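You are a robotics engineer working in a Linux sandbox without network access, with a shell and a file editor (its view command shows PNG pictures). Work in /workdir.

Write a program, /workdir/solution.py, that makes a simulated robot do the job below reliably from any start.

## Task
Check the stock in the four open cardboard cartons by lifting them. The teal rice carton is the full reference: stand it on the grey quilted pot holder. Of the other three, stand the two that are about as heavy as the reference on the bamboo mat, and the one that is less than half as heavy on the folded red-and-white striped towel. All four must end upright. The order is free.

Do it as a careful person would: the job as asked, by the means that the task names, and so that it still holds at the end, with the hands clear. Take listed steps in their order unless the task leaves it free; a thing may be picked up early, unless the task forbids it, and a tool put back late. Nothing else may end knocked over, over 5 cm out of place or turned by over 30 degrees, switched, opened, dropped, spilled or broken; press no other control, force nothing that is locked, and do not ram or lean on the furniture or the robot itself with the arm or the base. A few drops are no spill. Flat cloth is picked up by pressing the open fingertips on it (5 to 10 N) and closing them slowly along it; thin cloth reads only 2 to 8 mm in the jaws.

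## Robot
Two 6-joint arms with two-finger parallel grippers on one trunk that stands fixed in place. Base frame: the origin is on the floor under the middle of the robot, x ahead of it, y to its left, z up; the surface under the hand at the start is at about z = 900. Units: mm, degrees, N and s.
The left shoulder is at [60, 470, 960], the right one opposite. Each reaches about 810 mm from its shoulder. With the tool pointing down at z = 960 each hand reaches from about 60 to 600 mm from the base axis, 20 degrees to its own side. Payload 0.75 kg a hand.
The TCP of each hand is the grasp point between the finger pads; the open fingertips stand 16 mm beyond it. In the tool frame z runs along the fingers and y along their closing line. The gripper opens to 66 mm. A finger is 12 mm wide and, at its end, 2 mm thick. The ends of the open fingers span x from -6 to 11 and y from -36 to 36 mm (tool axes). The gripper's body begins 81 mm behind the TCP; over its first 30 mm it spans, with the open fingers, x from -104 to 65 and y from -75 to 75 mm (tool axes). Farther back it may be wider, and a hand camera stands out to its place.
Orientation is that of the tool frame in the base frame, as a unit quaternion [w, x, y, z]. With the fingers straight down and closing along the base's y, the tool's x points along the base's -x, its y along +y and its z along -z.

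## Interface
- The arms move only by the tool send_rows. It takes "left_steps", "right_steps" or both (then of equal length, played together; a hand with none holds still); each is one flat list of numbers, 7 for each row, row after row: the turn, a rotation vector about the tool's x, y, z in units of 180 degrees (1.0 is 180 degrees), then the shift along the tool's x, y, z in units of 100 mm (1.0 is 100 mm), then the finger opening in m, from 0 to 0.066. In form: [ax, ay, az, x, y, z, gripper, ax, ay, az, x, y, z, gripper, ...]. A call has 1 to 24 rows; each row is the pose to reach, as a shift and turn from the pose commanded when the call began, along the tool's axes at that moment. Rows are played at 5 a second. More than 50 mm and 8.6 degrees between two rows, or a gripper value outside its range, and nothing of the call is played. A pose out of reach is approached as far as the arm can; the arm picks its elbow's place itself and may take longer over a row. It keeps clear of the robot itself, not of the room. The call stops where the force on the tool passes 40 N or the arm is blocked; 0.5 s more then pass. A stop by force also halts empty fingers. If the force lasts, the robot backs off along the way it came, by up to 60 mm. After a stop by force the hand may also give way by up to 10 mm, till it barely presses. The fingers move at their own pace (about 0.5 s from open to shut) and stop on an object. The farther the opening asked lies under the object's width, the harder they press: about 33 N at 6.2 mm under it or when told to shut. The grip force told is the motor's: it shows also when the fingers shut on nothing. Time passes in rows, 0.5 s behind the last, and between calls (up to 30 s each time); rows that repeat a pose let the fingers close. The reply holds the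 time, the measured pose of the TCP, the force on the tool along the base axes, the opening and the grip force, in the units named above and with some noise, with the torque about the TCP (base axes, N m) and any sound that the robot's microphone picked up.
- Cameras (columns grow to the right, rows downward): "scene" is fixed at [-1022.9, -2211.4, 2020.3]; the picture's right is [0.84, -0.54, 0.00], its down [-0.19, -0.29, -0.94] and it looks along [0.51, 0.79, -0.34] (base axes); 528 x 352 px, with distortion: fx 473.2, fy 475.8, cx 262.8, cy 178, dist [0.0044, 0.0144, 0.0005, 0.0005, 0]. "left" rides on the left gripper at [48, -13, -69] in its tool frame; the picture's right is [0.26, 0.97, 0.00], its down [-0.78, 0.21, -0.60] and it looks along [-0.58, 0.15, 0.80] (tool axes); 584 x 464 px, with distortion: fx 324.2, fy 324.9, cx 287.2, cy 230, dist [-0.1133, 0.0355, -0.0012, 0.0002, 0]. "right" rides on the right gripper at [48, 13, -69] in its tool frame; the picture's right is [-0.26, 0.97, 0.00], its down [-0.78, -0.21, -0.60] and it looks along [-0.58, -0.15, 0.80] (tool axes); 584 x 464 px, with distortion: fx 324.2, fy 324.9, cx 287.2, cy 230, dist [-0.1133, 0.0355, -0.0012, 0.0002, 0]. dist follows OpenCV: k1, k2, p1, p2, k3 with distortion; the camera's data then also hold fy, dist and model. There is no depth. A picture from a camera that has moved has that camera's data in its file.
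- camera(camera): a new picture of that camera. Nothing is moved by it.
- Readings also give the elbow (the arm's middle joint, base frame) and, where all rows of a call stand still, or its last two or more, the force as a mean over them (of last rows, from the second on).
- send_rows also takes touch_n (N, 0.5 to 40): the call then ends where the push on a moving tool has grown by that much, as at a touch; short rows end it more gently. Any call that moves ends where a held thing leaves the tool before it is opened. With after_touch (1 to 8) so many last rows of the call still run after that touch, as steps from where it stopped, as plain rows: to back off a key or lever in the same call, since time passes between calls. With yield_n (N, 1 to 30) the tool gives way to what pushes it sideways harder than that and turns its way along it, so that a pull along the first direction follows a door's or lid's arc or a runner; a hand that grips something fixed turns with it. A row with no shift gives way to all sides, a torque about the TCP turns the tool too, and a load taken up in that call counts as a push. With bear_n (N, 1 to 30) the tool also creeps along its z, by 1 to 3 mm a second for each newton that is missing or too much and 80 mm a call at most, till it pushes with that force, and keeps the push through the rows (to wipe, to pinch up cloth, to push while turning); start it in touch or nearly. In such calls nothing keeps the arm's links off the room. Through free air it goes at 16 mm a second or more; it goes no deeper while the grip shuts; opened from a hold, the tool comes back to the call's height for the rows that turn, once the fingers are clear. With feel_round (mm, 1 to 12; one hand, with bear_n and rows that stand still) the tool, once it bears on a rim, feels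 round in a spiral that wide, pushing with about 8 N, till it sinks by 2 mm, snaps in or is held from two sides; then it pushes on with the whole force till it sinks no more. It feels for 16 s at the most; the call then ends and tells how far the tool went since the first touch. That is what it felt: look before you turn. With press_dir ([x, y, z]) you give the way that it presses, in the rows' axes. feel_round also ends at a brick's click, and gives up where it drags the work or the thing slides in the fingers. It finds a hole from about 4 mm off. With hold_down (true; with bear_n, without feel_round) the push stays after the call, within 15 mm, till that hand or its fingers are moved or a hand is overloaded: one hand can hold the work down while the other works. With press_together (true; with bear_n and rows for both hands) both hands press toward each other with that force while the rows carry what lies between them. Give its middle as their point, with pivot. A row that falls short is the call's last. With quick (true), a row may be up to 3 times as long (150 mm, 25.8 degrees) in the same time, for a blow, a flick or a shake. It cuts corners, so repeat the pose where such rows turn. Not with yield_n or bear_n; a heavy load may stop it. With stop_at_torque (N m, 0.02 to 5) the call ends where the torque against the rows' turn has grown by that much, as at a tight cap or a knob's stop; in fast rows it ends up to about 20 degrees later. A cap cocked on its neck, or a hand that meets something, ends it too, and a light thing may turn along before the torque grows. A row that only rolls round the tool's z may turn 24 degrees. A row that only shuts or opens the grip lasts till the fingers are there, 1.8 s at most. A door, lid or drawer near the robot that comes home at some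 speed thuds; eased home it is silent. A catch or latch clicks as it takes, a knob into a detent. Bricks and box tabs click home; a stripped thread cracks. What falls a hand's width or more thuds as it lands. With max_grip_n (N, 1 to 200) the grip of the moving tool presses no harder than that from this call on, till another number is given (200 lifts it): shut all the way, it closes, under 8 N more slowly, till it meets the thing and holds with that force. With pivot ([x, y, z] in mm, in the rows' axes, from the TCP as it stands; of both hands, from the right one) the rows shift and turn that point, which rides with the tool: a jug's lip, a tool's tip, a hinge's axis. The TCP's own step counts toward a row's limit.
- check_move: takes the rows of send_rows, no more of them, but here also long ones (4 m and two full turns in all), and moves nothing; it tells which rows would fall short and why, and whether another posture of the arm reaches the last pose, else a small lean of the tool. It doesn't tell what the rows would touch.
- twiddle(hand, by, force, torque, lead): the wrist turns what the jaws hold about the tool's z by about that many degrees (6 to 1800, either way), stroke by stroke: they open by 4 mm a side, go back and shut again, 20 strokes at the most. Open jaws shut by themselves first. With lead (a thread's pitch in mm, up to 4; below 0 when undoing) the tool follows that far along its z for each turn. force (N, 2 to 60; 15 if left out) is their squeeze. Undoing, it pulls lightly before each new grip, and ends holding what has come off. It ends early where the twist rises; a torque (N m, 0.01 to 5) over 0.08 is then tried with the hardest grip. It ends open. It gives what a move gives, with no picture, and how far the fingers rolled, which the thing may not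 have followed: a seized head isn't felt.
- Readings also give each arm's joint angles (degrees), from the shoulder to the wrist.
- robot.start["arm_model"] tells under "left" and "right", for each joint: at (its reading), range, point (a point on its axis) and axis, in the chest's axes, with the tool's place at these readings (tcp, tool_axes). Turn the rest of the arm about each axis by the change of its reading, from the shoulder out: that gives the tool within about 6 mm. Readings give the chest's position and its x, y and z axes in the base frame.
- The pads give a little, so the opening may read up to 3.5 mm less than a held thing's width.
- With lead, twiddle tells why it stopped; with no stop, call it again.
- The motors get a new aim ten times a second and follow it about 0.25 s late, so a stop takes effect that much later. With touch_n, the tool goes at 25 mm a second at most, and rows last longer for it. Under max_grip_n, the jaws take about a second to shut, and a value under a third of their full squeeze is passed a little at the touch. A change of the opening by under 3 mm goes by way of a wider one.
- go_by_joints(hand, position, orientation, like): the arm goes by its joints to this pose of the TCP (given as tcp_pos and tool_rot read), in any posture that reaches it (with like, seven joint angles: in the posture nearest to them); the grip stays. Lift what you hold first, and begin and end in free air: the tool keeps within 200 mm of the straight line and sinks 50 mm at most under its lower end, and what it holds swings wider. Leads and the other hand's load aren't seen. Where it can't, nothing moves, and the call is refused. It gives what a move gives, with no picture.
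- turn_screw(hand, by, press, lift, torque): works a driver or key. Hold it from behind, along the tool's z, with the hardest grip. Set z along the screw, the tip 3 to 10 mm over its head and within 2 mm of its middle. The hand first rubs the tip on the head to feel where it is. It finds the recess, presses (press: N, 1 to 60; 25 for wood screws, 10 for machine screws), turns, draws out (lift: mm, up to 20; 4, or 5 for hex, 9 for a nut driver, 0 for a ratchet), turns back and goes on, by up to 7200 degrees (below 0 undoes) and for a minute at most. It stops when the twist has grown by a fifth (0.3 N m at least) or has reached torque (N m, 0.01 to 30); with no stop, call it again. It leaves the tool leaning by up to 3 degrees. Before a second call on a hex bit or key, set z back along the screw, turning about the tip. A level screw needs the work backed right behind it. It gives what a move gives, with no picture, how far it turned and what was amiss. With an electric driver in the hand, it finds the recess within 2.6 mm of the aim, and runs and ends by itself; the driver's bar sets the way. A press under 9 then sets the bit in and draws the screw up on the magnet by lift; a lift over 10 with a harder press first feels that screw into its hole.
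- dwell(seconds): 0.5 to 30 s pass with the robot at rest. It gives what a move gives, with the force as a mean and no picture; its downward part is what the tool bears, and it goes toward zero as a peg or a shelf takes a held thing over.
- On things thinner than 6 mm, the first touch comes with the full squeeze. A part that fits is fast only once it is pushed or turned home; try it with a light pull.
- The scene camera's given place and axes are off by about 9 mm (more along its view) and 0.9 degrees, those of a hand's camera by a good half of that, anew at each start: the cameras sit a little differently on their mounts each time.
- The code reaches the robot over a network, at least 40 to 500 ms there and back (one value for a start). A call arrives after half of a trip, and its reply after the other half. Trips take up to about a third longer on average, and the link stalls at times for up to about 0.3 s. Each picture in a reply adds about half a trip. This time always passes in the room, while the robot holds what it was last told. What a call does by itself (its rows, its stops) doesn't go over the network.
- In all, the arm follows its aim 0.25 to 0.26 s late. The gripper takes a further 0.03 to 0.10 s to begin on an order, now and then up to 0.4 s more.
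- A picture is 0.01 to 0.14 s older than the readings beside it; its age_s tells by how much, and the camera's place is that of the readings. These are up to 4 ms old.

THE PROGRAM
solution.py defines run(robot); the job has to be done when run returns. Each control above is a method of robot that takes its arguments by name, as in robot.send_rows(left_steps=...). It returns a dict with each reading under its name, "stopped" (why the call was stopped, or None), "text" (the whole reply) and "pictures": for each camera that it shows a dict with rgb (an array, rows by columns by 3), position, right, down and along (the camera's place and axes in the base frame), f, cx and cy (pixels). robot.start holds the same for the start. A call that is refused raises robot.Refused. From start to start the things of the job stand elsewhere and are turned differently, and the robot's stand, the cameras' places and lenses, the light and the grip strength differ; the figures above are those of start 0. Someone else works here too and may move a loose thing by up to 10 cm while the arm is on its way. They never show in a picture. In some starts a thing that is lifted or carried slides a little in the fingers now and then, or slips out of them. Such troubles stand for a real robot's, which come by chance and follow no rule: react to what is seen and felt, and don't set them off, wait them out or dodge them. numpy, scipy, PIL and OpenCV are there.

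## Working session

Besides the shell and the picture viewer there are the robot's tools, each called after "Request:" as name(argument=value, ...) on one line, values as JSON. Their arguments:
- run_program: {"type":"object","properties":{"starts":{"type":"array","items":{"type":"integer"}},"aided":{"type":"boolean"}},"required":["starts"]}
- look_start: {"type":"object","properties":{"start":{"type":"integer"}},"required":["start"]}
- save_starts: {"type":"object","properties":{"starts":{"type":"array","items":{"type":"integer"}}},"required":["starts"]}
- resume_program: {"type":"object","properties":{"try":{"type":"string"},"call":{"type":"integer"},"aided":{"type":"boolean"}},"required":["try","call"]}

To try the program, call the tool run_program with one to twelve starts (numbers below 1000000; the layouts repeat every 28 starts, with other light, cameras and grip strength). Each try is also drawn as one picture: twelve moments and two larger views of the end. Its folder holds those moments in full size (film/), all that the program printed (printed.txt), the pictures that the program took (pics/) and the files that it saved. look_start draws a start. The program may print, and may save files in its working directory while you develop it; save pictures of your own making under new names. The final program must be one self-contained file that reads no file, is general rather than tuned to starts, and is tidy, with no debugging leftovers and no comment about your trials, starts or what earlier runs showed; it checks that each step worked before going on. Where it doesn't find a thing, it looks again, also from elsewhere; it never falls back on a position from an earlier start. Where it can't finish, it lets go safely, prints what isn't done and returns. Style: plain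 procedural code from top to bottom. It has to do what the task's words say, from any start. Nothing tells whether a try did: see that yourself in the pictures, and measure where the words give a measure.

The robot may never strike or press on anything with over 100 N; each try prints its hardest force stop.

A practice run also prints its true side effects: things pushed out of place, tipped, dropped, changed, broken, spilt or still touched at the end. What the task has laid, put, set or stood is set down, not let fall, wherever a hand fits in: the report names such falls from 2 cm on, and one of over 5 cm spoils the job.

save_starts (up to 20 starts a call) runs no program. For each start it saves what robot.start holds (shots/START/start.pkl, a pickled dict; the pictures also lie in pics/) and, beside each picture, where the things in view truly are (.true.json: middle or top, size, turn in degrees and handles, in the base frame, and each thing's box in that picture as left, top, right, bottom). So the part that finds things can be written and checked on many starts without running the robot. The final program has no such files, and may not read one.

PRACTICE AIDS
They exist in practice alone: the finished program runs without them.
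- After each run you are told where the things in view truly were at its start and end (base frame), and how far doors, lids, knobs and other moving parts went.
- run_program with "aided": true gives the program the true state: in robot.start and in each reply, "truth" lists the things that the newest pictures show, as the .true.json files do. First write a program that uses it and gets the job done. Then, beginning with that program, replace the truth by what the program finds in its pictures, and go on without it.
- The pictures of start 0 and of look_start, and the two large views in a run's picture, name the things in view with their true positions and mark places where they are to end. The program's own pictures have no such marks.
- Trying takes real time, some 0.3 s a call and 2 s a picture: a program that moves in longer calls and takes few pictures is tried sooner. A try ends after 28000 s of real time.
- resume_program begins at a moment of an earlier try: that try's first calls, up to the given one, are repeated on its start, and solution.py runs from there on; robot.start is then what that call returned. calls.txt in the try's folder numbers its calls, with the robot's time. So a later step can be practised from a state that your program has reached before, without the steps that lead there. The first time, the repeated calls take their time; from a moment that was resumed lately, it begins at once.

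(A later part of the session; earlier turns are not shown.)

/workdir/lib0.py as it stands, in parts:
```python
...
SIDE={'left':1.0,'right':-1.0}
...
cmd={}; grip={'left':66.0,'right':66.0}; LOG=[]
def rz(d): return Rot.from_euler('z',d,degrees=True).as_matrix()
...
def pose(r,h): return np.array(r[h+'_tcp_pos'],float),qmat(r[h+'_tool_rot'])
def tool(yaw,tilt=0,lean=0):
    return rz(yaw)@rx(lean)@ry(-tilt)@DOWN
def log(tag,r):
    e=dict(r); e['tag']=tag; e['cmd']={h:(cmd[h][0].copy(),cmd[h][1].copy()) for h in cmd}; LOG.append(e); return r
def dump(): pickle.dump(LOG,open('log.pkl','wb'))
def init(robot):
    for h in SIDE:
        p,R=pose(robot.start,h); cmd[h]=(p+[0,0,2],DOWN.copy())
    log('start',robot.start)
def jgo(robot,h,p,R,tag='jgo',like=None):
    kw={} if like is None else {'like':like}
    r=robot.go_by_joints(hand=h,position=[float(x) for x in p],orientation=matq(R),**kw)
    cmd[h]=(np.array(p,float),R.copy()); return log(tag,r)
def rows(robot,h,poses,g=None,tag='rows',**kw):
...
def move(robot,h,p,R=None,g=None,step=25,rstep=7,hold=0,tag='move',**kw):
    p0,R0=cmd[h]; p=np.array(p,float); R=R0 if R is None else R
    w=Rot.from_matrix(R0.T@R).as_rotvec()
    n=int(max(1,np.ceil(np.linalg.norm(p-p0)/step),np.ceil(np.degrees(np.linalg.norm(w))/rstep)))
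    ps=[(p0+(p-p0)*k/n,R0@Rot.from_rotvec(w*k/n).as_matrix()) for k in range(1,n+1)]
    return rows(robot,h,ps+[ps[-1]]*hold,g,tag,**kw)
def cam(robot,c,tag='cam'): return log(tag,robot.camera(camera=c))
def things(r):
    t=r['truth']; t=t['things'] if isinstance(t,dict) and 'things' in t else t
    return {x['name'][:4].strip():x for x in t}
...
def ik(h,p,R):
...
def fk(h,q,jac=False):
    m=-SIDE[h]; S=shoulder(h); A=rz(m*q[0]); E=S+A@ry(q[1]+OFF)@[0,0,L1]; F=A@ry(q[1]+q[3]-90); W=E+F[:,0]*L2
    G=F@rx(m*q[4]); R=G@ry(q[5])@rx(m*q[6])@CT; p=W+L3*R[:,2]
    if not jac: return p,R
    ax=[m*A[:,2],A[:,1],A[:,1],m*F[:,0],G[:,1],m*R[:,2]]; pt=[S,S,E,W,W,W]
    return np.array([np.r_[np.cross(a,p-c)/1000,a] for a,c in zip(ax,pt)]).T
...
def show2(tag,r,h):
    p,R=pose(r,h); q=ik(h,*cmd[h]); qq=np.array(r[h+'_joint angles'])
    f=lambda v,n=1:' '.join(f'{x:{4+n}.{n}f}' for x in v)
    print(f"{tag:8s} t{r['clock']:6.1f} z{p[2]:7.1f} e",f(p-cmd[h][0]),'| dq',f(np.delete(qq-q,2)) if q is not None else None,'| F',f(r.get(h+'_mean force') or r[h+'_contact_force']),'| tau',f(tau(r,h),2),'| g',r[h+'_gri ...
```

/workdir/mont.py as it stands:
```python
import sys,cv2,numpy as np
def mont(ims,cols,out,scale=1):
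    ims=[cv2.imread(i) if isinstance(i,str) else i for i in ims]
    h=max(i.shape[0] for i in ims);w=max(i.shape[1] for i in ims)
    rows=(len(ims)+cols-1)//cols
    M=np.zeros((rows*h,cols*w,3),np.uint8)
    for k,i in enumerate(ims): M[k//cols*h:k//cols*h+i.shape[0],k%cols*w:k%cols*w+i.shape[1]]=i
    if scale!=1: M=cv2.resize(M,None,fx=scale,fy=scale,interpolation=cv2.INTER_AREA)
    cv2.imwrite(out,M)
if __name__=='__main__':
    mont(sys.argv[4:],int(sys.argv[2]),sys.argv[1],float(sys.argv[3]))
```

```bash
cd /workdir; head -28 runs/006_start1/printed.txt | cut -c1-190; ls runs/006_start1/pics/*.png; python3 mont.py v/a.png 3 1 $(ls runs/006_start1/pics/*.png | tail -8 | sed -n '1,2p;5,8p')
```

```text
[ 60.   14.7   0.   61.2   0.  104.7  60. ] [60.0, 14.7, 0.0, 61.2, 0.0, 104.8, 60.0]
[ 4.940e+01  2.700e+00  0.000e+00  7.750e+01 -1.000e-01  1.005e+02
  4.940e+01] [49.4, 2.7, 0.0, 77.4, 0.0, 100.6, 49.3]
above    t   2.7 z 1132.4 e   1.3  -6.6 -17.6 | dq  -0.0   2.4  -0.2   0.7   0.5   0.1 | F   9.4 -17.6   9.2 | tau   1.45  -0.26  -4.74   0.15  -3.85   0.00 | g 66.0 0.0
freeup   t   5.8 z 1115.1 e   1.2  -2.0 -14.9 | dq  -0.0   1.1   1.0   0.1  -0.3   0.3 | F  -2.4   4.5  -8.5 | tau  -0.31   2.54   3.06   0.41   0.91   0.02 | g 66.0 0.1
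  dwell  t   7.4 z 1115.7 e   0.9  -2.2 -14.3 | dq  -0.0   1.1   1.0   0.1  -0.3   0.3 | F  -2.2   3.8  -7.5 | tau  -0.24   2.25   2.69   0.39   0.79   0.06 | g 66.0 0.0
freedn   t  10.5 z 1118.7 e   2.2  -3.5 -11.3 | dq  -0.0   1.5  -0.2   0.0   0.2  -0.3 | F   6.4 -11.5   8.5 | tau   0.85  -1.26  -4.07  -0.27  -2.52  -0.01 | g 66.0 0.1
  dwell  t  12.2 z 1118.5 e   2.1  -3.4 -11.5 | dq  -0.0   1.5  -0.1   0.1   0.2  -0.3 | F   5.8 -11.1   7.7 | tau   0.97  -1.04  -3.75  -0.18  -2.39  -0.06 | g 66.0 0.0
freeup   t  15.3 z 1117.6 e   1.5  -2.1 -12.4 | dq  -0.0   1.2   0.5   0.1  -0.0   0.1 | F  -3.2   5.5  -8.6 | tau  -0.29   2.36   3.22   0.45   1.15   0.01 | g 66.0 0.0
  dwell  t  17.0 z 1118.1 e   1.5  -2.2 -11.9 | dq  -0.0   1.2   0.4   0.1  -0.0   0.1 | F  -2.6   4.9  -7.7 | tau  -0.39   2.12   2.87   0.28   1.01   0.04 | g 66.0 0.2
freedn   t  20.1 z 1115.1 e   2.4  -4.0 -14.9 | dq  -0.0   1.8   0.2   0.0   0.1  -0.1 | F   8.6 -14.1   8.7 | tau   0.86  -0.88  -4.58  -0.32  -3.16  -0.07 | g 66.0 0.0
  dwell  t  21.8 z 1115.1 e   2.3  -3.9 -14.9 | dq  -0.0   1.7   0.2   0.0   0.1  -0.1 | F   7.7 -12.8   7.6 | tau   0.78  -0.62  -4.02  -0.26  -2.82  -0.02 | g 66.0 0.1
pre      t  23.3 z 1082.7 e   2.3  -3.4 -17.3 | dq  -0.0   2.2   0.1   0.0   0.1  -0.0 | F  10.5 -16.0   7.0 | tau   0.67  -0.33  -5.03  -0.48  -3.58  -0.03 | g 66.0 0.2
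down     t  25.8 z 1057.6 e   1.2  -2.8 -17.4 | dq  -0.0   2.1   0.2   0.2   0.0  -0.1 | F   9.7 -16.1   5.9 | tau   0.99  -0.33  -5.09  -0.24  -3.48  -0.03 | g 66.0 0.1
shut     t  29.1 z 1058.2 e   0.9  -2.4 -16.8 | dq  -0.0   1.9   0.4   0.2  -0.1   0.1 | F   8.2 -13.1   2.5 | tau   0.83   0.25  -3.94  -0.01  -3.35  -0.01 | g 47.8 7.6
{'name': 'fragrant rice box', 'centre': [330.0, 129.0, 985.0], 'size': [115.0, 48.0, 170.0], 'yaw': 0.0, 'tilt': 0, 'foot_top_z': [900.0, 1070.0]}
shut     t  30.9 z 1058.3 e   0.8  -2.3 -16.7 | dq  -0.0   1.9   0.4   0.2  -0.1   0.1 | F   4.6  -6.5   0.0 | tau   0.26   0.48  -1.79  -0.07  -1.86   0.03 | g 47.3 23.7
down     t  34.5 z 1045.9 e   1.3  -1.7 -14.1 | dq  -0.0   2.0  -0.1   0.0   0.4   0.1 | F   8.4 -12.5   5.1 | tau   0.41  -0.53  -4.31  -0.38  -2.70  -0.01 | g 66.0 0.1
shut     t  37.8 z 1044.7 e   0.6  -1.0 -15.3 | dq  -0.0   1.7   0.6   0.1  -0.1   0.2 | F   6.6 -11.8   4.4 | tau   0.70  -0.37  -3.81  -0.36  -2.35   0.08 | g 47.9 6.0
{'name': 'fragrant rice box', 'centre': [330.0, 130.0, 985.0], 'size': [115.0, 48.0, 170.0], 'yaw': 0.0, 'tilt': 0, 'foot_top_z': [900.0, 1070.0]}
shut     t  39.5 z 1044.8 e   0.2  -0.6 -15.2 | dq  -0.0   1.6   0.5   0.1   0.1   0.2 | F  -0.2   0.7  -1.9 | tau  -0.06   0.30   0.31  -0.06  -0.28   0.03 | g 47.3 23.6
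down     t  43.4 z 1029.2 e  -0.2  -1.0 -10.8 | dq  -0.0   1.4  -0.1   0.4   0.4  -0.2 | F   5.5  -9.8   4.8 | tau   0.66  -0.89  -3.62  -0.18  -1.93   0.00 | g 66.0 0.1
shut     t  46.9 z 1028.6 e   1.0  -0.8 -11.4 | dq  -0.1   1.4   0.2   0.3  -0.0  -0.1 | F   4.6  -8.3   4.2 | tau   0.64  -0.75  -3.04  -0.17  -1.56  -0.08 | g 47.8 6.9
{'name': 'fragrant rice box', 'centre': [329.0, 131.0, 985.0], 'size': [115.0, 48.0, 170.0], 'yaw': 0.0, 'tilt': 0, 'foot_top_z': [900.0, 1070.0]}
shut     t  48.6 z 1028.6 e   1.0  -0.8 -11.4 | dq  -0.1   1.3   0.2   0.3  -0.1  -0.1 | F   4.9  -8.6   5.3 | tau   0.54  -1.16  -3.46  -0.16  -1.65  -0.01 | g 47.3 22.7
lift     t  51.8 z 1119.6 e  -0.5   0.4 -10.4 | dq  -0.1   0.4   1.3   0.3  -0.3   0.3 | F  -8.5  15.6 -15.6 | tau  -1.27   3.57   7.02   0.45   3.68   0.04 | g 47.3 22.2
{'name': 'fragrant rice box', 'centre': [328.0, 131.0, 1076.0], 'size': [115.0, 48.0, 170.0], 'yaw': 0.0, 'tilt': 0, 'foot_top_z': [991.0, 1161.0]}
loadup   t  55.5 z 1119.6 e  -0.5  -0.6 -10.4 | dq  -0.0   0.8   0.6   0.3   0.2   0.2 | F  -7.5  13.8 -14.6 | tau  -1.15   3.50   6.42   0.42   3.28   0.04 | g 47.3 22.1
runs/006_start1/pics/000_left.png
runs/006_start1/pics/000_right.png
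runs/006_start1/pics/000_scene.png
runs/006_start1/pics/015_left.png
runs/006_start1/pics/016_scene.png
runs/006_start1/pics/020_left.png
runs/006_start1/pics/026_left.png
runs/006_start1/pics/033_left.png
runs/006_start1/pics/035_scene.png
runs/006_start1/pics/037_left.png
runs/006_start1/pics/038_scene.png
```

View /workdir/v/a.png

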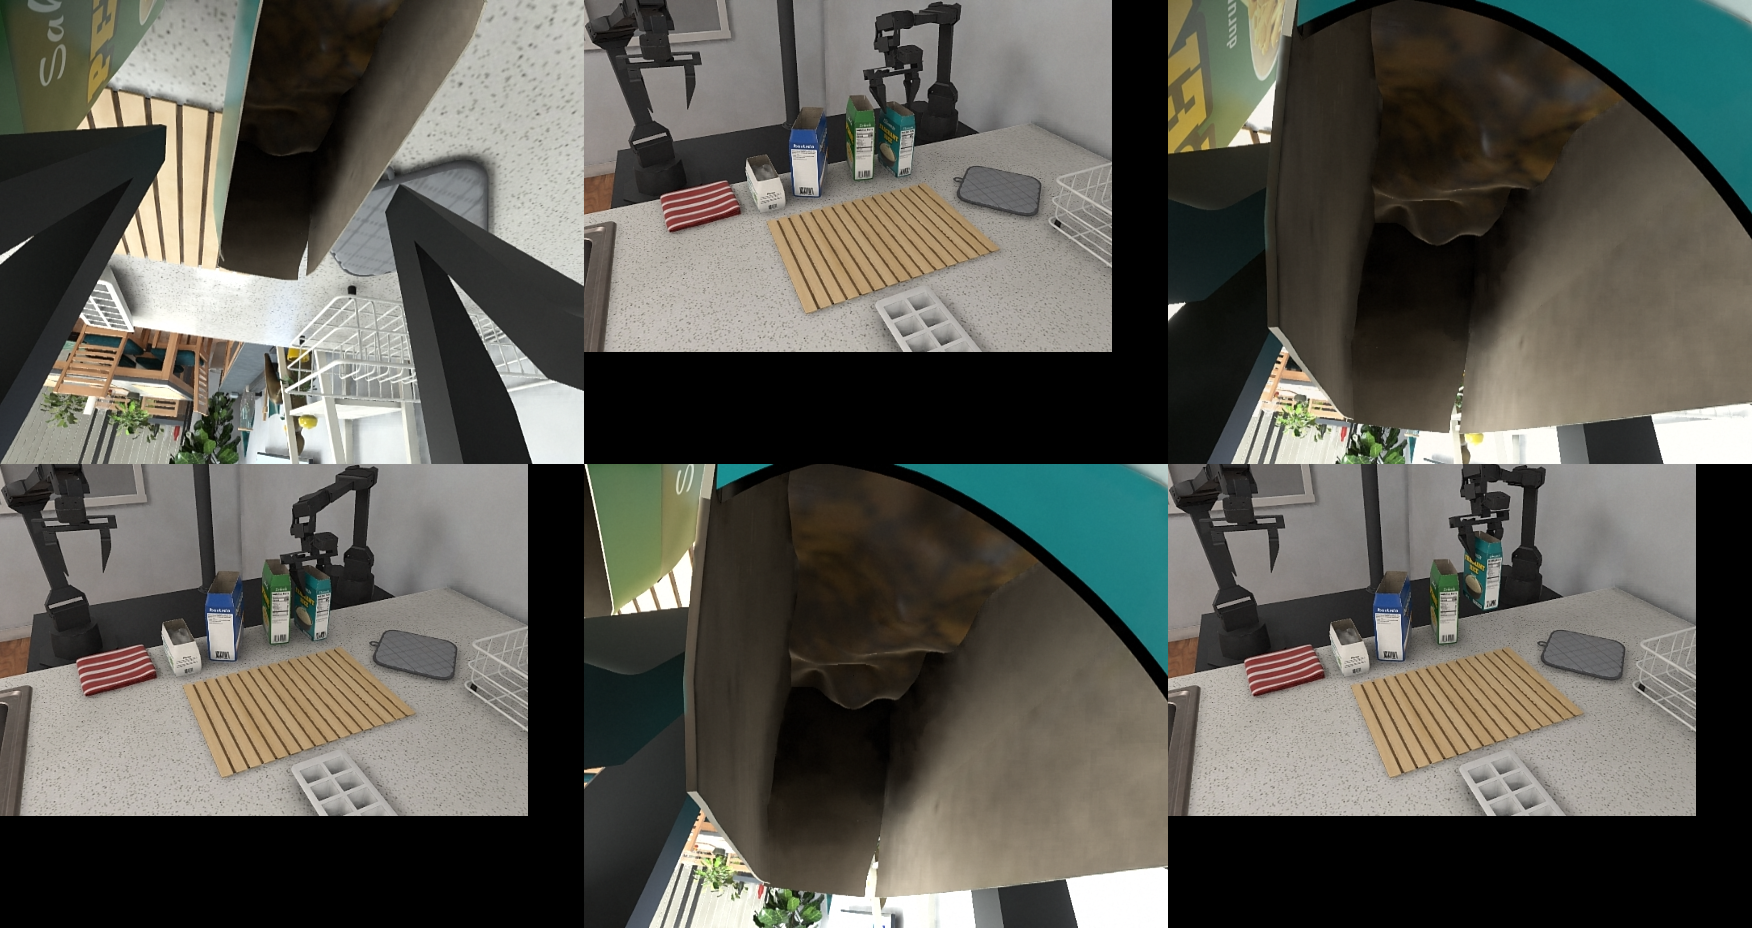

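```bash
cd /workdir; cat > viz.py <<'E'
import numpy as np,cv2,pickle,json
from lib0 import *
from mont import mont
def proj(c,P):
    R=np.array([c['right'],c['down'],c['along']]); X=(np.asarray(P,float)-c['position'])@R.T
    x=X[...,0]/X[...,2]; y=X[...,1]/X[...,2]; k1,k2,p1,p2,k3=c.get('dist',np.zeros(5)); r=x*x+y*y
    d=1+k1*r+k2*r*r+k3*r**3
    return np.stack([c['f']*(x*d+2*p1*x*y+p2*(r+2*x*x))+c['cx'],c.get('fy',c['f'])*(y*d+p1*(r+2*y*y)+2*p2*x*y)+c['cy']],-1)
def start(s):
    d=pickle.load(open(f'shots/{s}/start.pkl','rb')); d['truth']=json.load(open(f'shots/{s}/pics/000_scene.true.json'))['things']; return d
def line(im,c,a,b,col,k=1):
    P=np.linspace(a,b,12); 
    if ((P-c['position'])@c['along']).min()<10: return
    u=(proj(c,P)+.5)*k-.5
    if abs(u).max()<2e4: cv2.polylines(im,[np.round(u*16).astype(np.int32)],False,col,1,cv2.LINE_AA,4)
def drawbox(im,c,t,col=(0,0,255),k=1):
    s=np.array(t['size'])/2; R=rz(t['yaw']); C=np.array(t['centre'])
    V=[C+R@(s*[a,b,z]) for z in(-1,1) for a,b in((1,1),(1,-1),(-1,-1),(-1,1))]
    for i in range(4):
        j=(i+1)%4
        for a,b in((i,j),(i+4,j+4),(i,i+4)): line(im,c,V[a],V[b],col,k)
def big(c,k): return cv2.resize(np.ascontiguousarray(c['rgb'][...,::-1]),None,fx=k,fy=k,interpolation=cv2.INTER_CUBIC)
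E
python3 -c "
from viz import *
ims=[]
for s,(x,y) in {12:(170,90),3:(160,110)}.items():
    d=start(s);c=d['pictures']['scene'];im=big(c,4)
    for t in d['truth']: drawbox(im,c,t,k=4)
    ims.append(im[4*y:4*y+560,4*x:4*x+960])
mont(ims,2,'v/a.png')"
```

```text
(no output)
```

View /workdir/v/a.png

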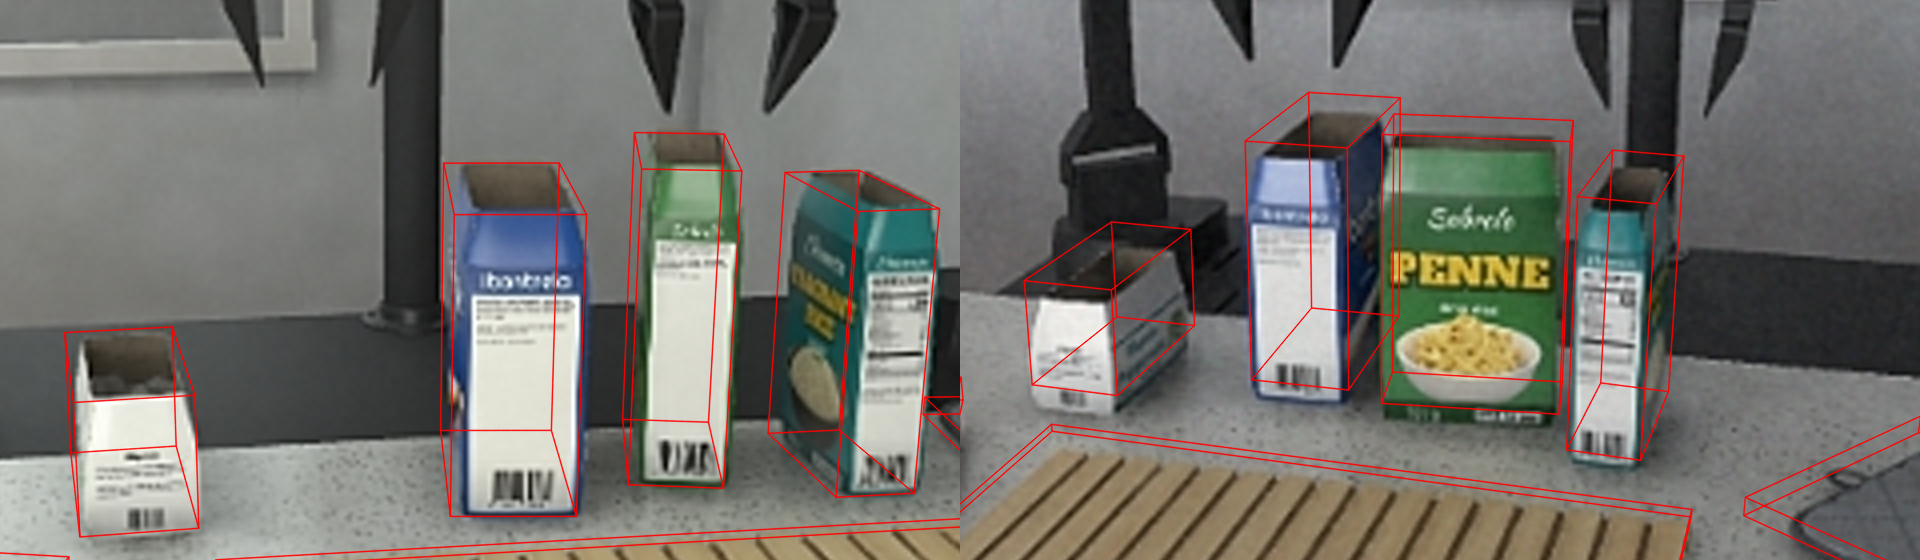

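```bash
cd /workdir; cat >> lib0.py <<'E'
bias={h:np.array([0,0,12.0]) for h in SIDE}
def servo(robot,h,p,R,n=2,tol=1.5,**kw):
    p=np.array(p,float)
    for i in range(n):
        r=move(robot,h,p+bias[h],R,hold=2,**kw); e=p-pose(r,h)[0]
        if np.abs(e).max()<tol or r['stopped']: break
        if i<n-1: bias[h]=np.clip(bias[h]+e,-35,35)
    return r
def cyc(robot,h,p,tag,n=2,amp=20):
    F=[]
    for k in range(n):
        for sg in (1,-1):
            R=cmd[h][1]; p=np.array(p,float)
            r=move(robot,h,p+[0,0,amp*(sg>0)],step=5,hold=3,tag=tag); F.append(r[h+'_mean force'][2])
    print(tag,F,round(np.mean(F),2))
def tr(robot,h,k):
    t=things(cam(robot,h))[k]; print('   truth',t['centre'],t['yaw'],'tilt',t['tilt'],t['foot_top_z'])
E
cat > e3.py <<'E'
def run(robot):
    init(robot); T=things(robot.start); h='right'
    jgo(robot,'left',[300,400,1160],tool(0,10))
    for k in ('tea','dish'):
        t=T[k]; c=np.array(t['centre']); yaw=(t['yaw']+90)%180-90; R=tool(yaw,20); top=t['foot_top_z'][1]
        n=rz(yaw)[:,1]*(-1); g=c+n*(t['size'][1]/2-1); g[2]=top
        r=move(robot,h,[g[0],g[1],1150],R,g=40)
        r=servo(robot,h,g+[0,0,40],R); show2('above',r,h)
        cyc(robot,h,cmd[h][0],'free')
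        tr(robot,h,k)
        for d in (10,-10,-25):
            r=servo(robot,h,g+[0,0,d],R,n=1,step=8); show2('down',r,h)
        tr(robot,h,k)
        r=move(robot,h,cmd[h][0],g=0,hold=5); show2('shut',r,h); tr(robot,h,k)
        p=cmd[h][0].copy()
        r=move(robot,h,p+[0,0,40],step=8,hold=2); show2('lift',r,h); tr(robot,h,k); cam(robot,'scene')
        cyc(robot,h,p+[0,0,40],'load'); tr(robot,h,k)
        r=move(robot,h,p,step=8,hold=2); show2('lower',r,h)
        r=move(robot,h,p,g=30,hold=3); r=move(robot,h,[p[0],p[1],1150],step=15); tr(robot,h,k)
        # depth of the contents
        r=move(robot,h,[c[0],c[1],1150],R,g=0)
        r=servo(robot,h,[c[0],c[1],top+30],R)
        for d in (0,-15,-30,-45):
            r=servo(robot,h,[c[0],c[1],top+d],R,n=1,step=8); show2('probe',r,h)
        r=move(robot,h,[c[0],c[1],1150],R,step=15)
    dump()
E
cat lib0.py e3.py > solution.py
```

```text
(no output)
```

Request:
run_program(starts=[1], aided=true)

```text
start 1: the program ran to its end; ended at 109 s after 69 calls; force stops 0; side effects: none; picture: runs/007_start1/film.png
truly, at the start (base frame, mm): fragrant rice box middle [330.0, 130.0, 985.0], turned 0.0 degrees; pot holder middle [532.0, 307.0, 906.0], turned 131.0 degrees; tea box middle [330.0, -230.0, 939.0], turned 0.0 degrees; folded tea towel middle [313.0, -383.0, 908.0], turned -176.0 degrees; pasta box middle [303.0, 37.0, 995.0], turned -14.0 degrees; bamboo mat middle [580.0, -50.0, 902.0], turned -90.0 degrees; dishwasher tablet box middle [313.0, -105.0, 987.0], turned 152.0 degrees
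truly, at the end (base frame, mm): fragrant rice box middle [330.0, 130.0, 985.0], turned 0.0 degrees; pot holder middle [532.0, 307.0, 906.0], turned 131.0 degrees; tea box middle [305.0, -234.0, 939.0], turned -5.0 degrees; folded tea towel middle [313.0, -383.0, 908.0], turned -176.0 degrees; pasta box middle [303.0, 37.0, 995.0], turned -14.0 degrees; bamboo mat middle [580.0, -50.0, 902.0], turned -90.0 degrees; dishwasher tablet box middle [311.0, -109.0, 987.0], turned 151.0 degrees
g 0.0 18.7
probe    t  53.9 z  937.2 e   0.4   0.0   5.0 | dq  -0.1  -0.5  -0.5   0.3   0.7  -0.4 | F   1.9   1.1   7.7 | tau  -0.27  -2.42  -2.67  -0.41  -0.24   0.01 | g 0.0 19.1
above    t  62.0 z 1110.9 e   1.0   4.5 -12.8 | dq   0.2   2.0  -0.2   0.0   0.5  -0.1 | F   1.4   2.9  -6.0 | tau   0.37   2.50   0.88   0.46  -1.11   0.01 | g 40.0 0.0
free [-11.76, 10.34, -12.27, 10.42] -0.82
   truth [313.0, -105.0, 987.0] 152.0 tilt 0 [900.0, 1075.0]
down     t  72.6 z 1084.7 e   0.7   3.2  -9.0 | dq   0.2   1.8  -0.6  -0.2   0.7  -0.5 | F   7.8  18.5   8.4 | tau   1.65  -0.51  -5.26  -0.36  -3.55  -0.02 | g 40.0 0.1
down     t  74.3 z 1065.3 e   0.9   3.0  -8.4 | dq   0.2   1.8  -0.7  -0.2   0.7  -0.4 | F   7.5  17.3   6.9 | tau   1.50  -0.43  -5.01  -0.40  -3.30  -0.05 | g 40.0 0.0
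down     t  75.8 z 1049.0 e   0.8   2.7  -9.7 | dq   0.2   1.7  -0.5  -0.1   0.6  -0.3 | F   7.9  17.2   6.0 | tau   1.34  -0.32  -5.06  -0.52  -3.32  -0.05 | g 40.0 0.2
   truth [313.0, -105.0, 987.0] 152.0 tilt 0 [900.0, 1075.0]
shut     t  78.2 z 1048.8 e   0.4   2.7  -9.9 | dq   0.2   1.4  -0.1  -0.0   0.1  -0.5 | F   8.1  17.8   5.7 | tau   1.47  -0.17  -5.12  -0.54  -3.47  -0.10 | g 3.7 24.1
   truth [313.0, -106.0, 988.0] 152.0 tilt 1 [900.0, 1076.0]
lift     t  80.5 z 1087.6 e  -2.4   0.4 -11.1 | dq   0.1   0.9   0.8   0.5   0.1  -0.1 | F  -5.5 -12.1 -16.2 | tau  -0.87   4.65   6.66   1.08   2.36  -0.09 | g 3.7 24.0
   truth [310.0, -109.0, 1026.0] 150.0 tilt 1 [938.0, 1114.0]
load [-17.87, 2.4, -17.53, 2.56] -7.61
   truth [311.0, -108.0, 1030.0] 150.0 tilt 1 [942.0, 1118.0]
lower    t  91.9 z 1049.7 e  -0.8   2.9  -9.0 | dq   0.2   1.7  -0.6   0.2   0.9  -0.5 | F   6.5  13.1   3.5 | tau   0.84   0.42  -3.37  -0.21  -2.39  -0.10 | g 3.7 24.3
   truth [311.0, -109.0, 987.0] 151.0 tilt 0 [900.0, 1075.0]
probe    t 101.8 z 1074.5 e   0.6   3.8 -11.8 | dq   0.2   2.2  -0.9  -0.1   1.0  -0.5 | F   9.2  21.2   8.6 | tau   1.87  -0.75  -5.60  -0.38  -4.15   0.01 | g 0.0 19.2
probe    t 103.3 z 1060.0 e   0.3   3.5 -11.3 | dq   0.2   2.2  -1.0  -0.1   1.1  -0.3 | F   9.5  20.0   7.5 | tau   1.49  -0.70  -5.51  -0.50  -3.98  -0.02 | g 0.0 19.2
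probe    t 104.8 z 1044.2 e   0.1   3.0 -12.1 | dq   0.2   2.2  -0.9  -0.1   1.0  -0.3 | F   9.3  20.2   6.4 | tau   1.61  -0.57  -5.59  -0.48  -4.02  -0.03 | g 0.0 17.9
probe    t 106.3 z 1032.1 e  -0.2   2.6  -9.2 | dq   0.2   1.9  -1.0  -0.1   1.1  -0.5 | F   7.5  17.7   6.3 | tau   1.67  -1.07  -5.29  -0.45  -3.46  -0.04 | g 0.0 19.1
```

```bash
cd /workdir; d=$(ls -d runs/* | tail -1); head -22 $d/printed.txt | cut -c1-190;  python3 mont.py v/a.png 3 1 $(ls $d/pics/*.png | tail -n +4 | sed -n '1p;4,5p;8p;11,12p')
```

```text
above    t   6.5 z 1018.6 e  -1.0   0.7  -0.3 | dq  -0.0   0.2  -0.3   0.5   0.7  -0.7 | F   4.7   6.4   5.9 | tau   0.63  -1.15  -3.56  -0.04  -1.40   0.03 | g 40.0 0.0
free [-9.07, 5.83, -8.67, 5.92] -1.5
   truth [330.0, -230.0, 939.0] 0.0 tilt 0 [900.0, 978.0]
down     t  17.1 z  993.4 e  -1.1  -0.5   4.5 | dq  -0.1  -0.6  -0.3   0.5   0.6  -0.8 | F   0.8   1.2   7.3 | tau   0.08  -2.02  -2.45  -0.21  -0.19  -0.00 | g 40.0 0.1
down     t  18.8 z  973.1 e  -0.8   0.0   4.2 | dq  -0.1  -0.5  -0.3   0.5   0.7  -0.6 | F   2.2   0.9   7.5 | tau  -0.34  -2.08  -2.69  -0.38  -0.29   0.05 | g 40.0 0.1
down     t  20.3 z  957.9 e  -1.4   0.1   4.0 | dq  -0.0  -0.7  -0.1   0.5   0.5  -0.7 | F   1.2   1.3   7.5 | tau  -0.03  -2.12  -2.55  -0.26  -0.22   0.04 | g 40.0 0.0
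   truth [330.0, -230.0, 939.0] 0.0 tilt 0 [900.0, 978.0]
shut     t  22.8 z  957.6 e  -0.3  -1.0   3.7 | dq  -0.0  -0.6  -0.0  -0.0   0.4  -0.3 | F  -0.0  -0.6   6.9 | tau  -0.26  -2.03  -1.80  -0.26   0.13   0.04 | g 4.6 23.3
   truth [330.0, -234.0, 942.0] 0.0 tilt 5 [900.0, 983.0]
lift     t  25.2 z  982.1 e  -2.1  -2.1 -11.8 | dq   0.1   1.5   0.6   0.0   0.3   0.0 | F   0.8  -0.2 -11.3 | tau  -0.14   3.42   3.18   0.26  -0.04  -0.02 | g 4.6 24.3
   truth [329.0, -235.0, 966.0] -1.0 tilt 4 [923.0, 1008.0]
load [-11.27, 4.41, -10.68, 4.63] -3.23
   truth [330.0, -233.0, 978.0] 0.0 tilt 5 [936.0, 1020.0]
lower    t  36.5 z  957.5 e  -1.0   0.6   3.6 | dq   0.1  -0.4  -0.4   0.4   0.8  -0.5 | F   0.8   2.8   9.4 | tau   0.50  -2.72  -3.37  -0.16  -0.46  -0.01 | g 4.6 23.8
   truth [330.0, -229.0, 939.0] 0.0 tilt 0 [900.0, 978.0]
probe    t  49.5 z  982.4 e   0.7  -0.8   5.2 | dq  -0.2  -0.5  -0.5   0.2   0.7  -0.4 | F   1.5   1.1   8.6 | tau  -0.19  -2.64  -2.94  -0.38  -0.24   0.05 | g 0.0 18.9
probe    t  51.0 z  968.3 e   0.5  -0.6   6.1 | dq  -0.2  -0.5  -0.6   0.2   0.8  -0.4 | F   2.0   1.2   8.0 | tau  -0.25  -2.47  -2.87  -0.44  -0.31   0.02 | g 0.0 18.2
probe    t  52.5 z  951.3 e   0.1  -0.8   4.1 | dq  -0.1  -0.5  -0.4   0.2   0.6  -0.2 | F   2.2   1.2   7.3 | tau  -0.37  -2.26  -2.68  -0.44  -0.28   0.05 | g 0.0 18.7
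probe    t  53.9 z  937.2 e   0.4   0.0   5.0 | dq  -0.1  -0.5  -0.5   0.3   0.7  -0.4 | F   1.9   1.1   7.7 | tau  -0.27  -2.42  -2.67  -0.41  -0.24   0.01 | g 0.0 19.1
above    t  62.0 z 1110.9 e   1.0   4.5 -12.8 | dq   0.2   2.0  -0.2   0.0   0.5  -0.1 | F   1.4   2.9  -6.0 | tau   0.37   2.50   0.88   0.46  -1.11   0.01 | g 40.0 0.0
free [-11.76, 10.34, -12.27, 10.42] -0.82
   truth [313.0, -105.0, 987.0] 152.0 tilt 0 [900.0, 1075.0]
```

View /workdir/v/a.png

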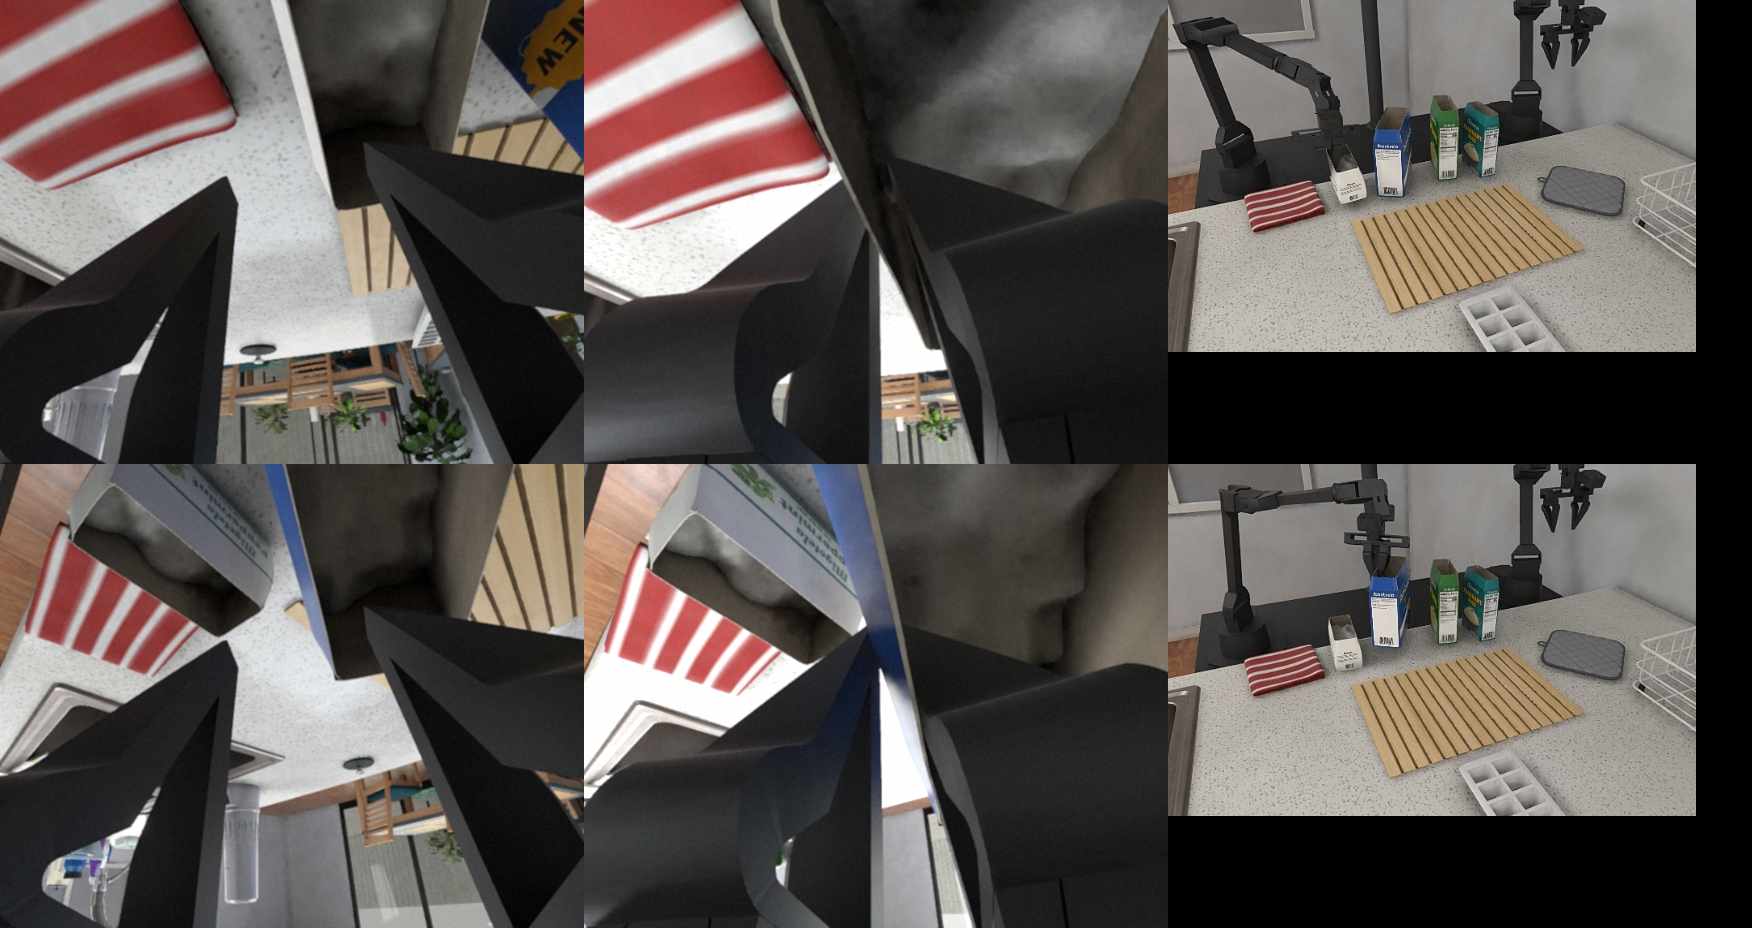

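```bash
cd /workdir; cat >> lib0.py <<'E'
CAMP={'left':np.array([48,-13,-69.]),'right':np.array([48,13,-69.])}
def _on(M): u,_,v=np.linalg.svd(M); return u@v
CAMR={'left':_on(np.array([[.26,.97,0],[-.78,.21,-.6],[-.58,.15,.8]]).T),'right':_on(np.array([[-.26,.97,0],[-.78,-.21,-.6],[-.58,-.15,.8]]).T)}
LO=np.array([-170,-60,-1,22,-120,15,-168]);HI=np.array([170,66,1,150,120,122,168])
def okq(q): return q is not None and (q>LO).all() and (q<HI).all()
def look_pose(h,eye,at,q0):
    a=np.array(at,float)-eye; a/=np.linalg.norm(a); r=np.cross([1,0,0],a); r/=np.linalg.norm(r); best=None
    for roll in range(0,360,10):
        R=np.array([r,np.cross(a,r),a]).T@rz(roll)@CAMR[h].T; p=np.array(eye)-R@CAMP[h]; q=ik(h,p,R)
        if okq(q):
            c=np.linalg.norm(q-q0)
            if best is None or c<best[0]: best=(c,p,R,q)
    return best
def jmove(robot,h,q,g=None,tag='jmove',hold=2):
    q0=ik(h,*cmd[h]); n=1
    while True:
        ps=[fk(h,q0+(q-q0)*k/n) for k in range(n+1)]
        if all(np.linalg.norm(a[0]-b[0])<35 and Rot.from_matrix(a[1].T@b[1]).magnitude()<np.radians(8) for a,b in zip(ps,ps[1:])): break
        n+=1
    return rows(robot,h,ps[1:]+[ps[-1]]*hold,g,tag)
E
python3 -c "
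from lib0 import *
np.set_printoptions(suppress=True,precision=0)
q0=np.array([50,10,0,60,0,100,50])
for eye,at in [((200,200,1350),(400,80,950)),((250,150,1400),(380,50,950)),((330,150,1420),(380,100,900)),((300,400,1400),(450,380,900)),((450,150,1350),(600,0,900)),((200,100,1330),(380,50,950)),((250,350,1330),(450,350,900)),((300,50,1400),(450,0,900)),((300,250,1500),(450,200,900))]:
    print(eye,at,look_pose('left',eye,at,q0)[1::2])
"
```

```text
(200, 200, 1350) (400, 80, 950) (array([ 235.,  178., 1276.]), array([ 44.,  -1.,   0.,  52.,  29., 112.,  60.]))
(250, 150, 1400) (380, 50, 950) (array([ 272.,  131., 1320.]), array([ 42.,   6.,   0.,  39.,  35., 103., 100.]))
(330, 150, 1420) (380, 100, 900) (array([ 338.,  140., 1336.]), array([ 42.,  12.,   0.,  26.,  17., 101., 146.]))
(300, 400, 1400) (450, 380, 900) (array([ 324.,  395., 1319.]), array([-13., -11.,   0.,  59.,  48., 116.,  85.]))
(450, 150, 1350) (600, 0, 900) (array([ 475.,  123., 1273.]), array([ 27.,  20.,   0.,  39.,  39.,  78., 106.]))
(200, 100, 1330) (380, 50, 950) (array([ 235.,   89., 1253.]), array([ 56.,   7.,   0.,  47.,  20., 102.,  84.]))
(250, 350, 1330) (450, 350, 900) (array([ 285.,  349., 1252.]), array([ 10., -12.,   0.,  67.,  27., 122.,  46.]))
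(300, 50, 1400) (450, 0, 900) (array([ 324.,   40., 1319.]), array([ 59.,  19.,   0.,  22.,  -2.,  89., 149.]))Traceback (most recent call last):
  File "<string>", line 6, in <module>
    print(eye,at,look_pose('left',eye,at,q0)[1::2])
                 ~~~~~~~~~~~~~~~~~~~~~~~~~~~^^^^^^
TypeError: 'NoneType' object is not subscriptable
```

```bash
cd /workdir; cat > e4.py <<'E'
def run(robot):
    init(robot); T=things(robot.start)
    for h in SIDE:
        p=cmd[h][0].copy(); p[2]=max(p[2],1150); move(robot,h,p,step=30)
    for h in SIDE:
        m=np.array([1,SIDE[h],1.]); jmove(robot,h,look_pose(h,m*(250,400,1330),m*(450,420,900),ik(h,*cmd[h]))[3])
    for h in SIDE:
        m=np.array([1,SIDE[h],1.]); park=ik(h,*cmd[h]); cam(robot,h,'survey')
        for eye,at in [((330,330,1400),(450,300,900)),((420,150,1370),(560,30,900)),((250,130,1400),(370,60,950))]:
            jmove(robot,h,look_pose(h,m*eye,m*at,ik(h,*cmd[h]))[3]); cam(robot,h,'survey')
        for k in (('frag','past') if h=='left' else ('dish','tea')):
            t=things(LOG[-1]).get(k,T[k]); c=np.array(t['centre']); yaw=(t['yaw']+90+40*SIDE[h])%180-90-40*SIDE[h]
            g=c+rz(yaw)[:,1]*SIDE[h]*(t['size'][1]/2-2); g[2]=t['foot_top_z'][1]
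            for tilt in range(0,75,5):
                R=tool(yaw,tilt); P=[g-R[:,2]*d+R[:,0]*35+[0,0,25] for d in (110,50)]
                if all(okq(ik(h,p,R)) for p in P+[g]): break
            else: print('none',k); continue
            print(k,yaw,tilt)
            hi=P[0].copy(); hi[2]=max(hi[2],1180)
            q=ik(h,hi,R)
            if q is None or q[5]>125: print('skip'); continue
            jmove(robot,h,q)
            for p in P:
                if k=='tea' and p[2]<1060: continue
                move(robot,h,p,R,hold=2); cam(robot,h,'near_'+k)
            move(robot,h,hi,R)
        jmove(robot,h,park)
    cam(robot,'scene')
    dump()
E
cat lib0.py e4.py > solution.py
```

```text
(no output)
```

Request:
run_program(starts=[0,2,3,6], aided=true)

```text
start 0: the program ran to its end; ended at 57 s after 43 calls; force stops 0; side effects: none; picture: runs/008_start0/film.png
truly, at the start (base frame, mm): fragrant rice box middle [332.0, 199.0, 985.0], turned 8.0 degrees; pot holder middle [487.0, 382.0, 906.0], turned -20.0 degrees; tea box middle [330.0, -207.0, 939.0], turned 0.0 degrees; folded tea towel middle [448.0, -354.0, 908.0], turned -87.0 degrees; pasta box middle [299.0, 48.0, 995.0], turned -64.0 degrees; bamboo mat middle [580.0, -27.0, 902.0], turned -90.0 degrees; dishwasher tablet box middle [330.0, -77.0, 987.0], turned 0.0 degrees
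truly, at the end (base frame, mm): fragrant rice box middle [332.0, 199.0, 985.0], turned 8.0 degrees; tea box middle [330.0, -207.0, 939.0], turned 0.0 degrees; folded tea towel middle [448.0, -354.0, 908.0], turned -87.0 degrees; pasta box middle [299.0, 48.0, 995.0], turned -64.0 degrees; bamboo mat middle [580.0, -27.0, 902.0], turned -90.0 degrees; dishwasher tablet box middle [330.0, -77.0, 987.0], turned 0.0 degrees
frag 8.0 0
past -64.0 15
dish 0.0 10
tea 0.0 0

start 2: the program ran to its end; ended at 59 s after 43 calls; force stops 0; side effects: none; picture: runs/008_start2/film.png
truly, at the start (base frame, mm): fragrant rice box middle [380.0, 142.0, 985.0], turned 0.0 degrees; pot holder middle [435.0, 418.0, 906.0], turned -58.0 degrees; tea box middle [380.0, -218.0, 939.0], turned 0.0 degrees; folded tea towel middle [526.0, -374.0, 908.0], turned -116.0 degrees; pasta box middle [365.0, 46.0, 995.0], turned -12.0 degrees; bamboo mat middle [630.0, -38.0, 902.0], turned -90.0 degrees; dishwasher tablet box middle [391.0, -104.0, 987.0], turned 162.0 degrees
truly, at the end (base frame, mm): fragrant rice box middle [380.0, 142.0, 985.0], turned 0.0 degrees; pot holder middle [435.0, 418.0, 906.0], turned -58.0 degrees; tea box middle [380.0, -218.0, 939.0], turned 0.0 degrees; folded tea towel middle [526.0, -374.0, 908.0], turned -116.0 degrees; pasta box middle [365.0, 46.0, 995.0], turned -12.0 degrees; bamboo mat middle [630.0, -38.0, 902.0], turned -90.0 degrees; dishwasher tablet box middle [391.0, -104.0, 987.0], turned 162.0 degrees
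frag 0.0 10
past -12.0 20
dish -18.0 20
tea 0.0 0

start 3: the program crashed; ended at 3 s after 2 calls; force stops 0; side effects: none; picture: runs/008_start3/film.png
truly, at the start (base frame, mm): fragrant rice box middle [397.0, 49.0, 985.0], turned -2.0 degrees; pot holder middle [493.0, 274.0, 906.0], turned 146.0 degrees; tea box middle [387.0, -326.0, 939.0], turned 180.0 degrees; folded tea towel middle [601.0, -430.0, 908.0], turned 115.0 degrees; pasta box middle [381.0, -56.0, 995.0], turned 98.0 degrees; bamboo mat middle [662.0, -100.0, 902.0], turned -90.0 degrees; dishwasher tablet box middle [327.0, -180.0, 987.0], turned -178.0 degrees
truly, at the end (base frame, mm): fragrant rice box middle [397.0, 49.0, 985.0], turned -2.0 degrees; pot holder middle [493.0, 274.0, 906.0], turned 146.0 degrees; tea box middle [387.0, -326.0, 939.0], turned 180.0 degrees; folded tea towel middle [601.0, -430.0, 908.0], turned 115.0 degrees; pasta box middle [381.0, -56.0, 995.0], turned 98.0 degrees; bamboo mat middle [662.0, -100.0, 902.0], turned -90.0 degrees; dishwasher tablet box middle [327.0, -180.0, 987.0], turned -178.0 degrees
Traceback (most recent call last):
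  File "solution.py", line 119, in run
    m=np.array([1,SIDE[h],1.]); jmove(robot,h,look_pose(h,m*(250,400,1330),m*(450,420,900),ik(h,*cmd[h]))[3])
                                              ~~~~~~~~~^^^^^^^^^^^^^^^^^^^^^^^^^^^^^^^^^^^^^^^^^^^^^^^^^^
  File "solution.py", line 104, in look_pose
    c=np.linalg.norm(q-q0)
                     ~^~~
TypeError: unsupported operand type(s) for -: 'float' and 'NoneType'

start 6: the program ran to its end; ended at 58 s after 43 calls; force stops 0; side effects: none; picture: runs/008_start6/film.png
truly, at the start (base frame, mm): fragrant rice box middle [466.0, 165.0, 985.0], turned -176.0 degrees; pot holder middle [555.0, 352.0, 906.0], turned 65.0 degrees; tea box middle [441.0, -250.0, 939.0], turned -156.0 degrees; folded tea towel middle [530.0, -428.0, 908.0], turned -90.0 degrees; pasta box middle [420.0, 15.0, 995.0], turned -174.0 degrees; bamboo mat middle [680.0, -87.0, 902.0], turned -90.0 degrees; dishwasher tablet box middle [444.0, -116.0, 987.0], turned -174.0 degrees
truly, at the end (base frame, mm): fragrant rice box middle [466.0, 165.0, 985.0], turned -176.0 degrees; pot holder middle [555.0, 352.0, 906.0], turned 65.0 degrees; tea box middle [441.0, -250.0, 939.0], turned -156.0 degrees; folded tea towel middle [530.0, -428.0, 908.0], turned -90.0 degrees; pasta box middle [420.0, 15.0, 995.0], turned -174.0 degrees; bamboo mat middle [680.0, -87.0, 902.0], turned -90.0 degrees; dishwasher tablet box middle [444.0, -116.0, 987.0], turned -174.0 degrees
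frag 4.0 15
past 6.0 40
dish 6.0 15
tea 24.0 0
```

```bash
cd /workdir; cat > ov.py <<'E'
from viz import *
import sys
L=pickle.load(open(sys.argv[1]+'/log.pkl','rb')); ims=[]
for e in L[1:]:
    for n,c in e['pictures'].items():
        im=big(c,1)
        for t in e['truth']:
            if 'size' in t: drawbox(im,c,t)
        ims.append(im)
mont(ims[:16],4,'v/a.png',0.8)
E
python3 ov.py $(ls -d runs/* | tail -3 | head -1)
```

```text
(no output)
```

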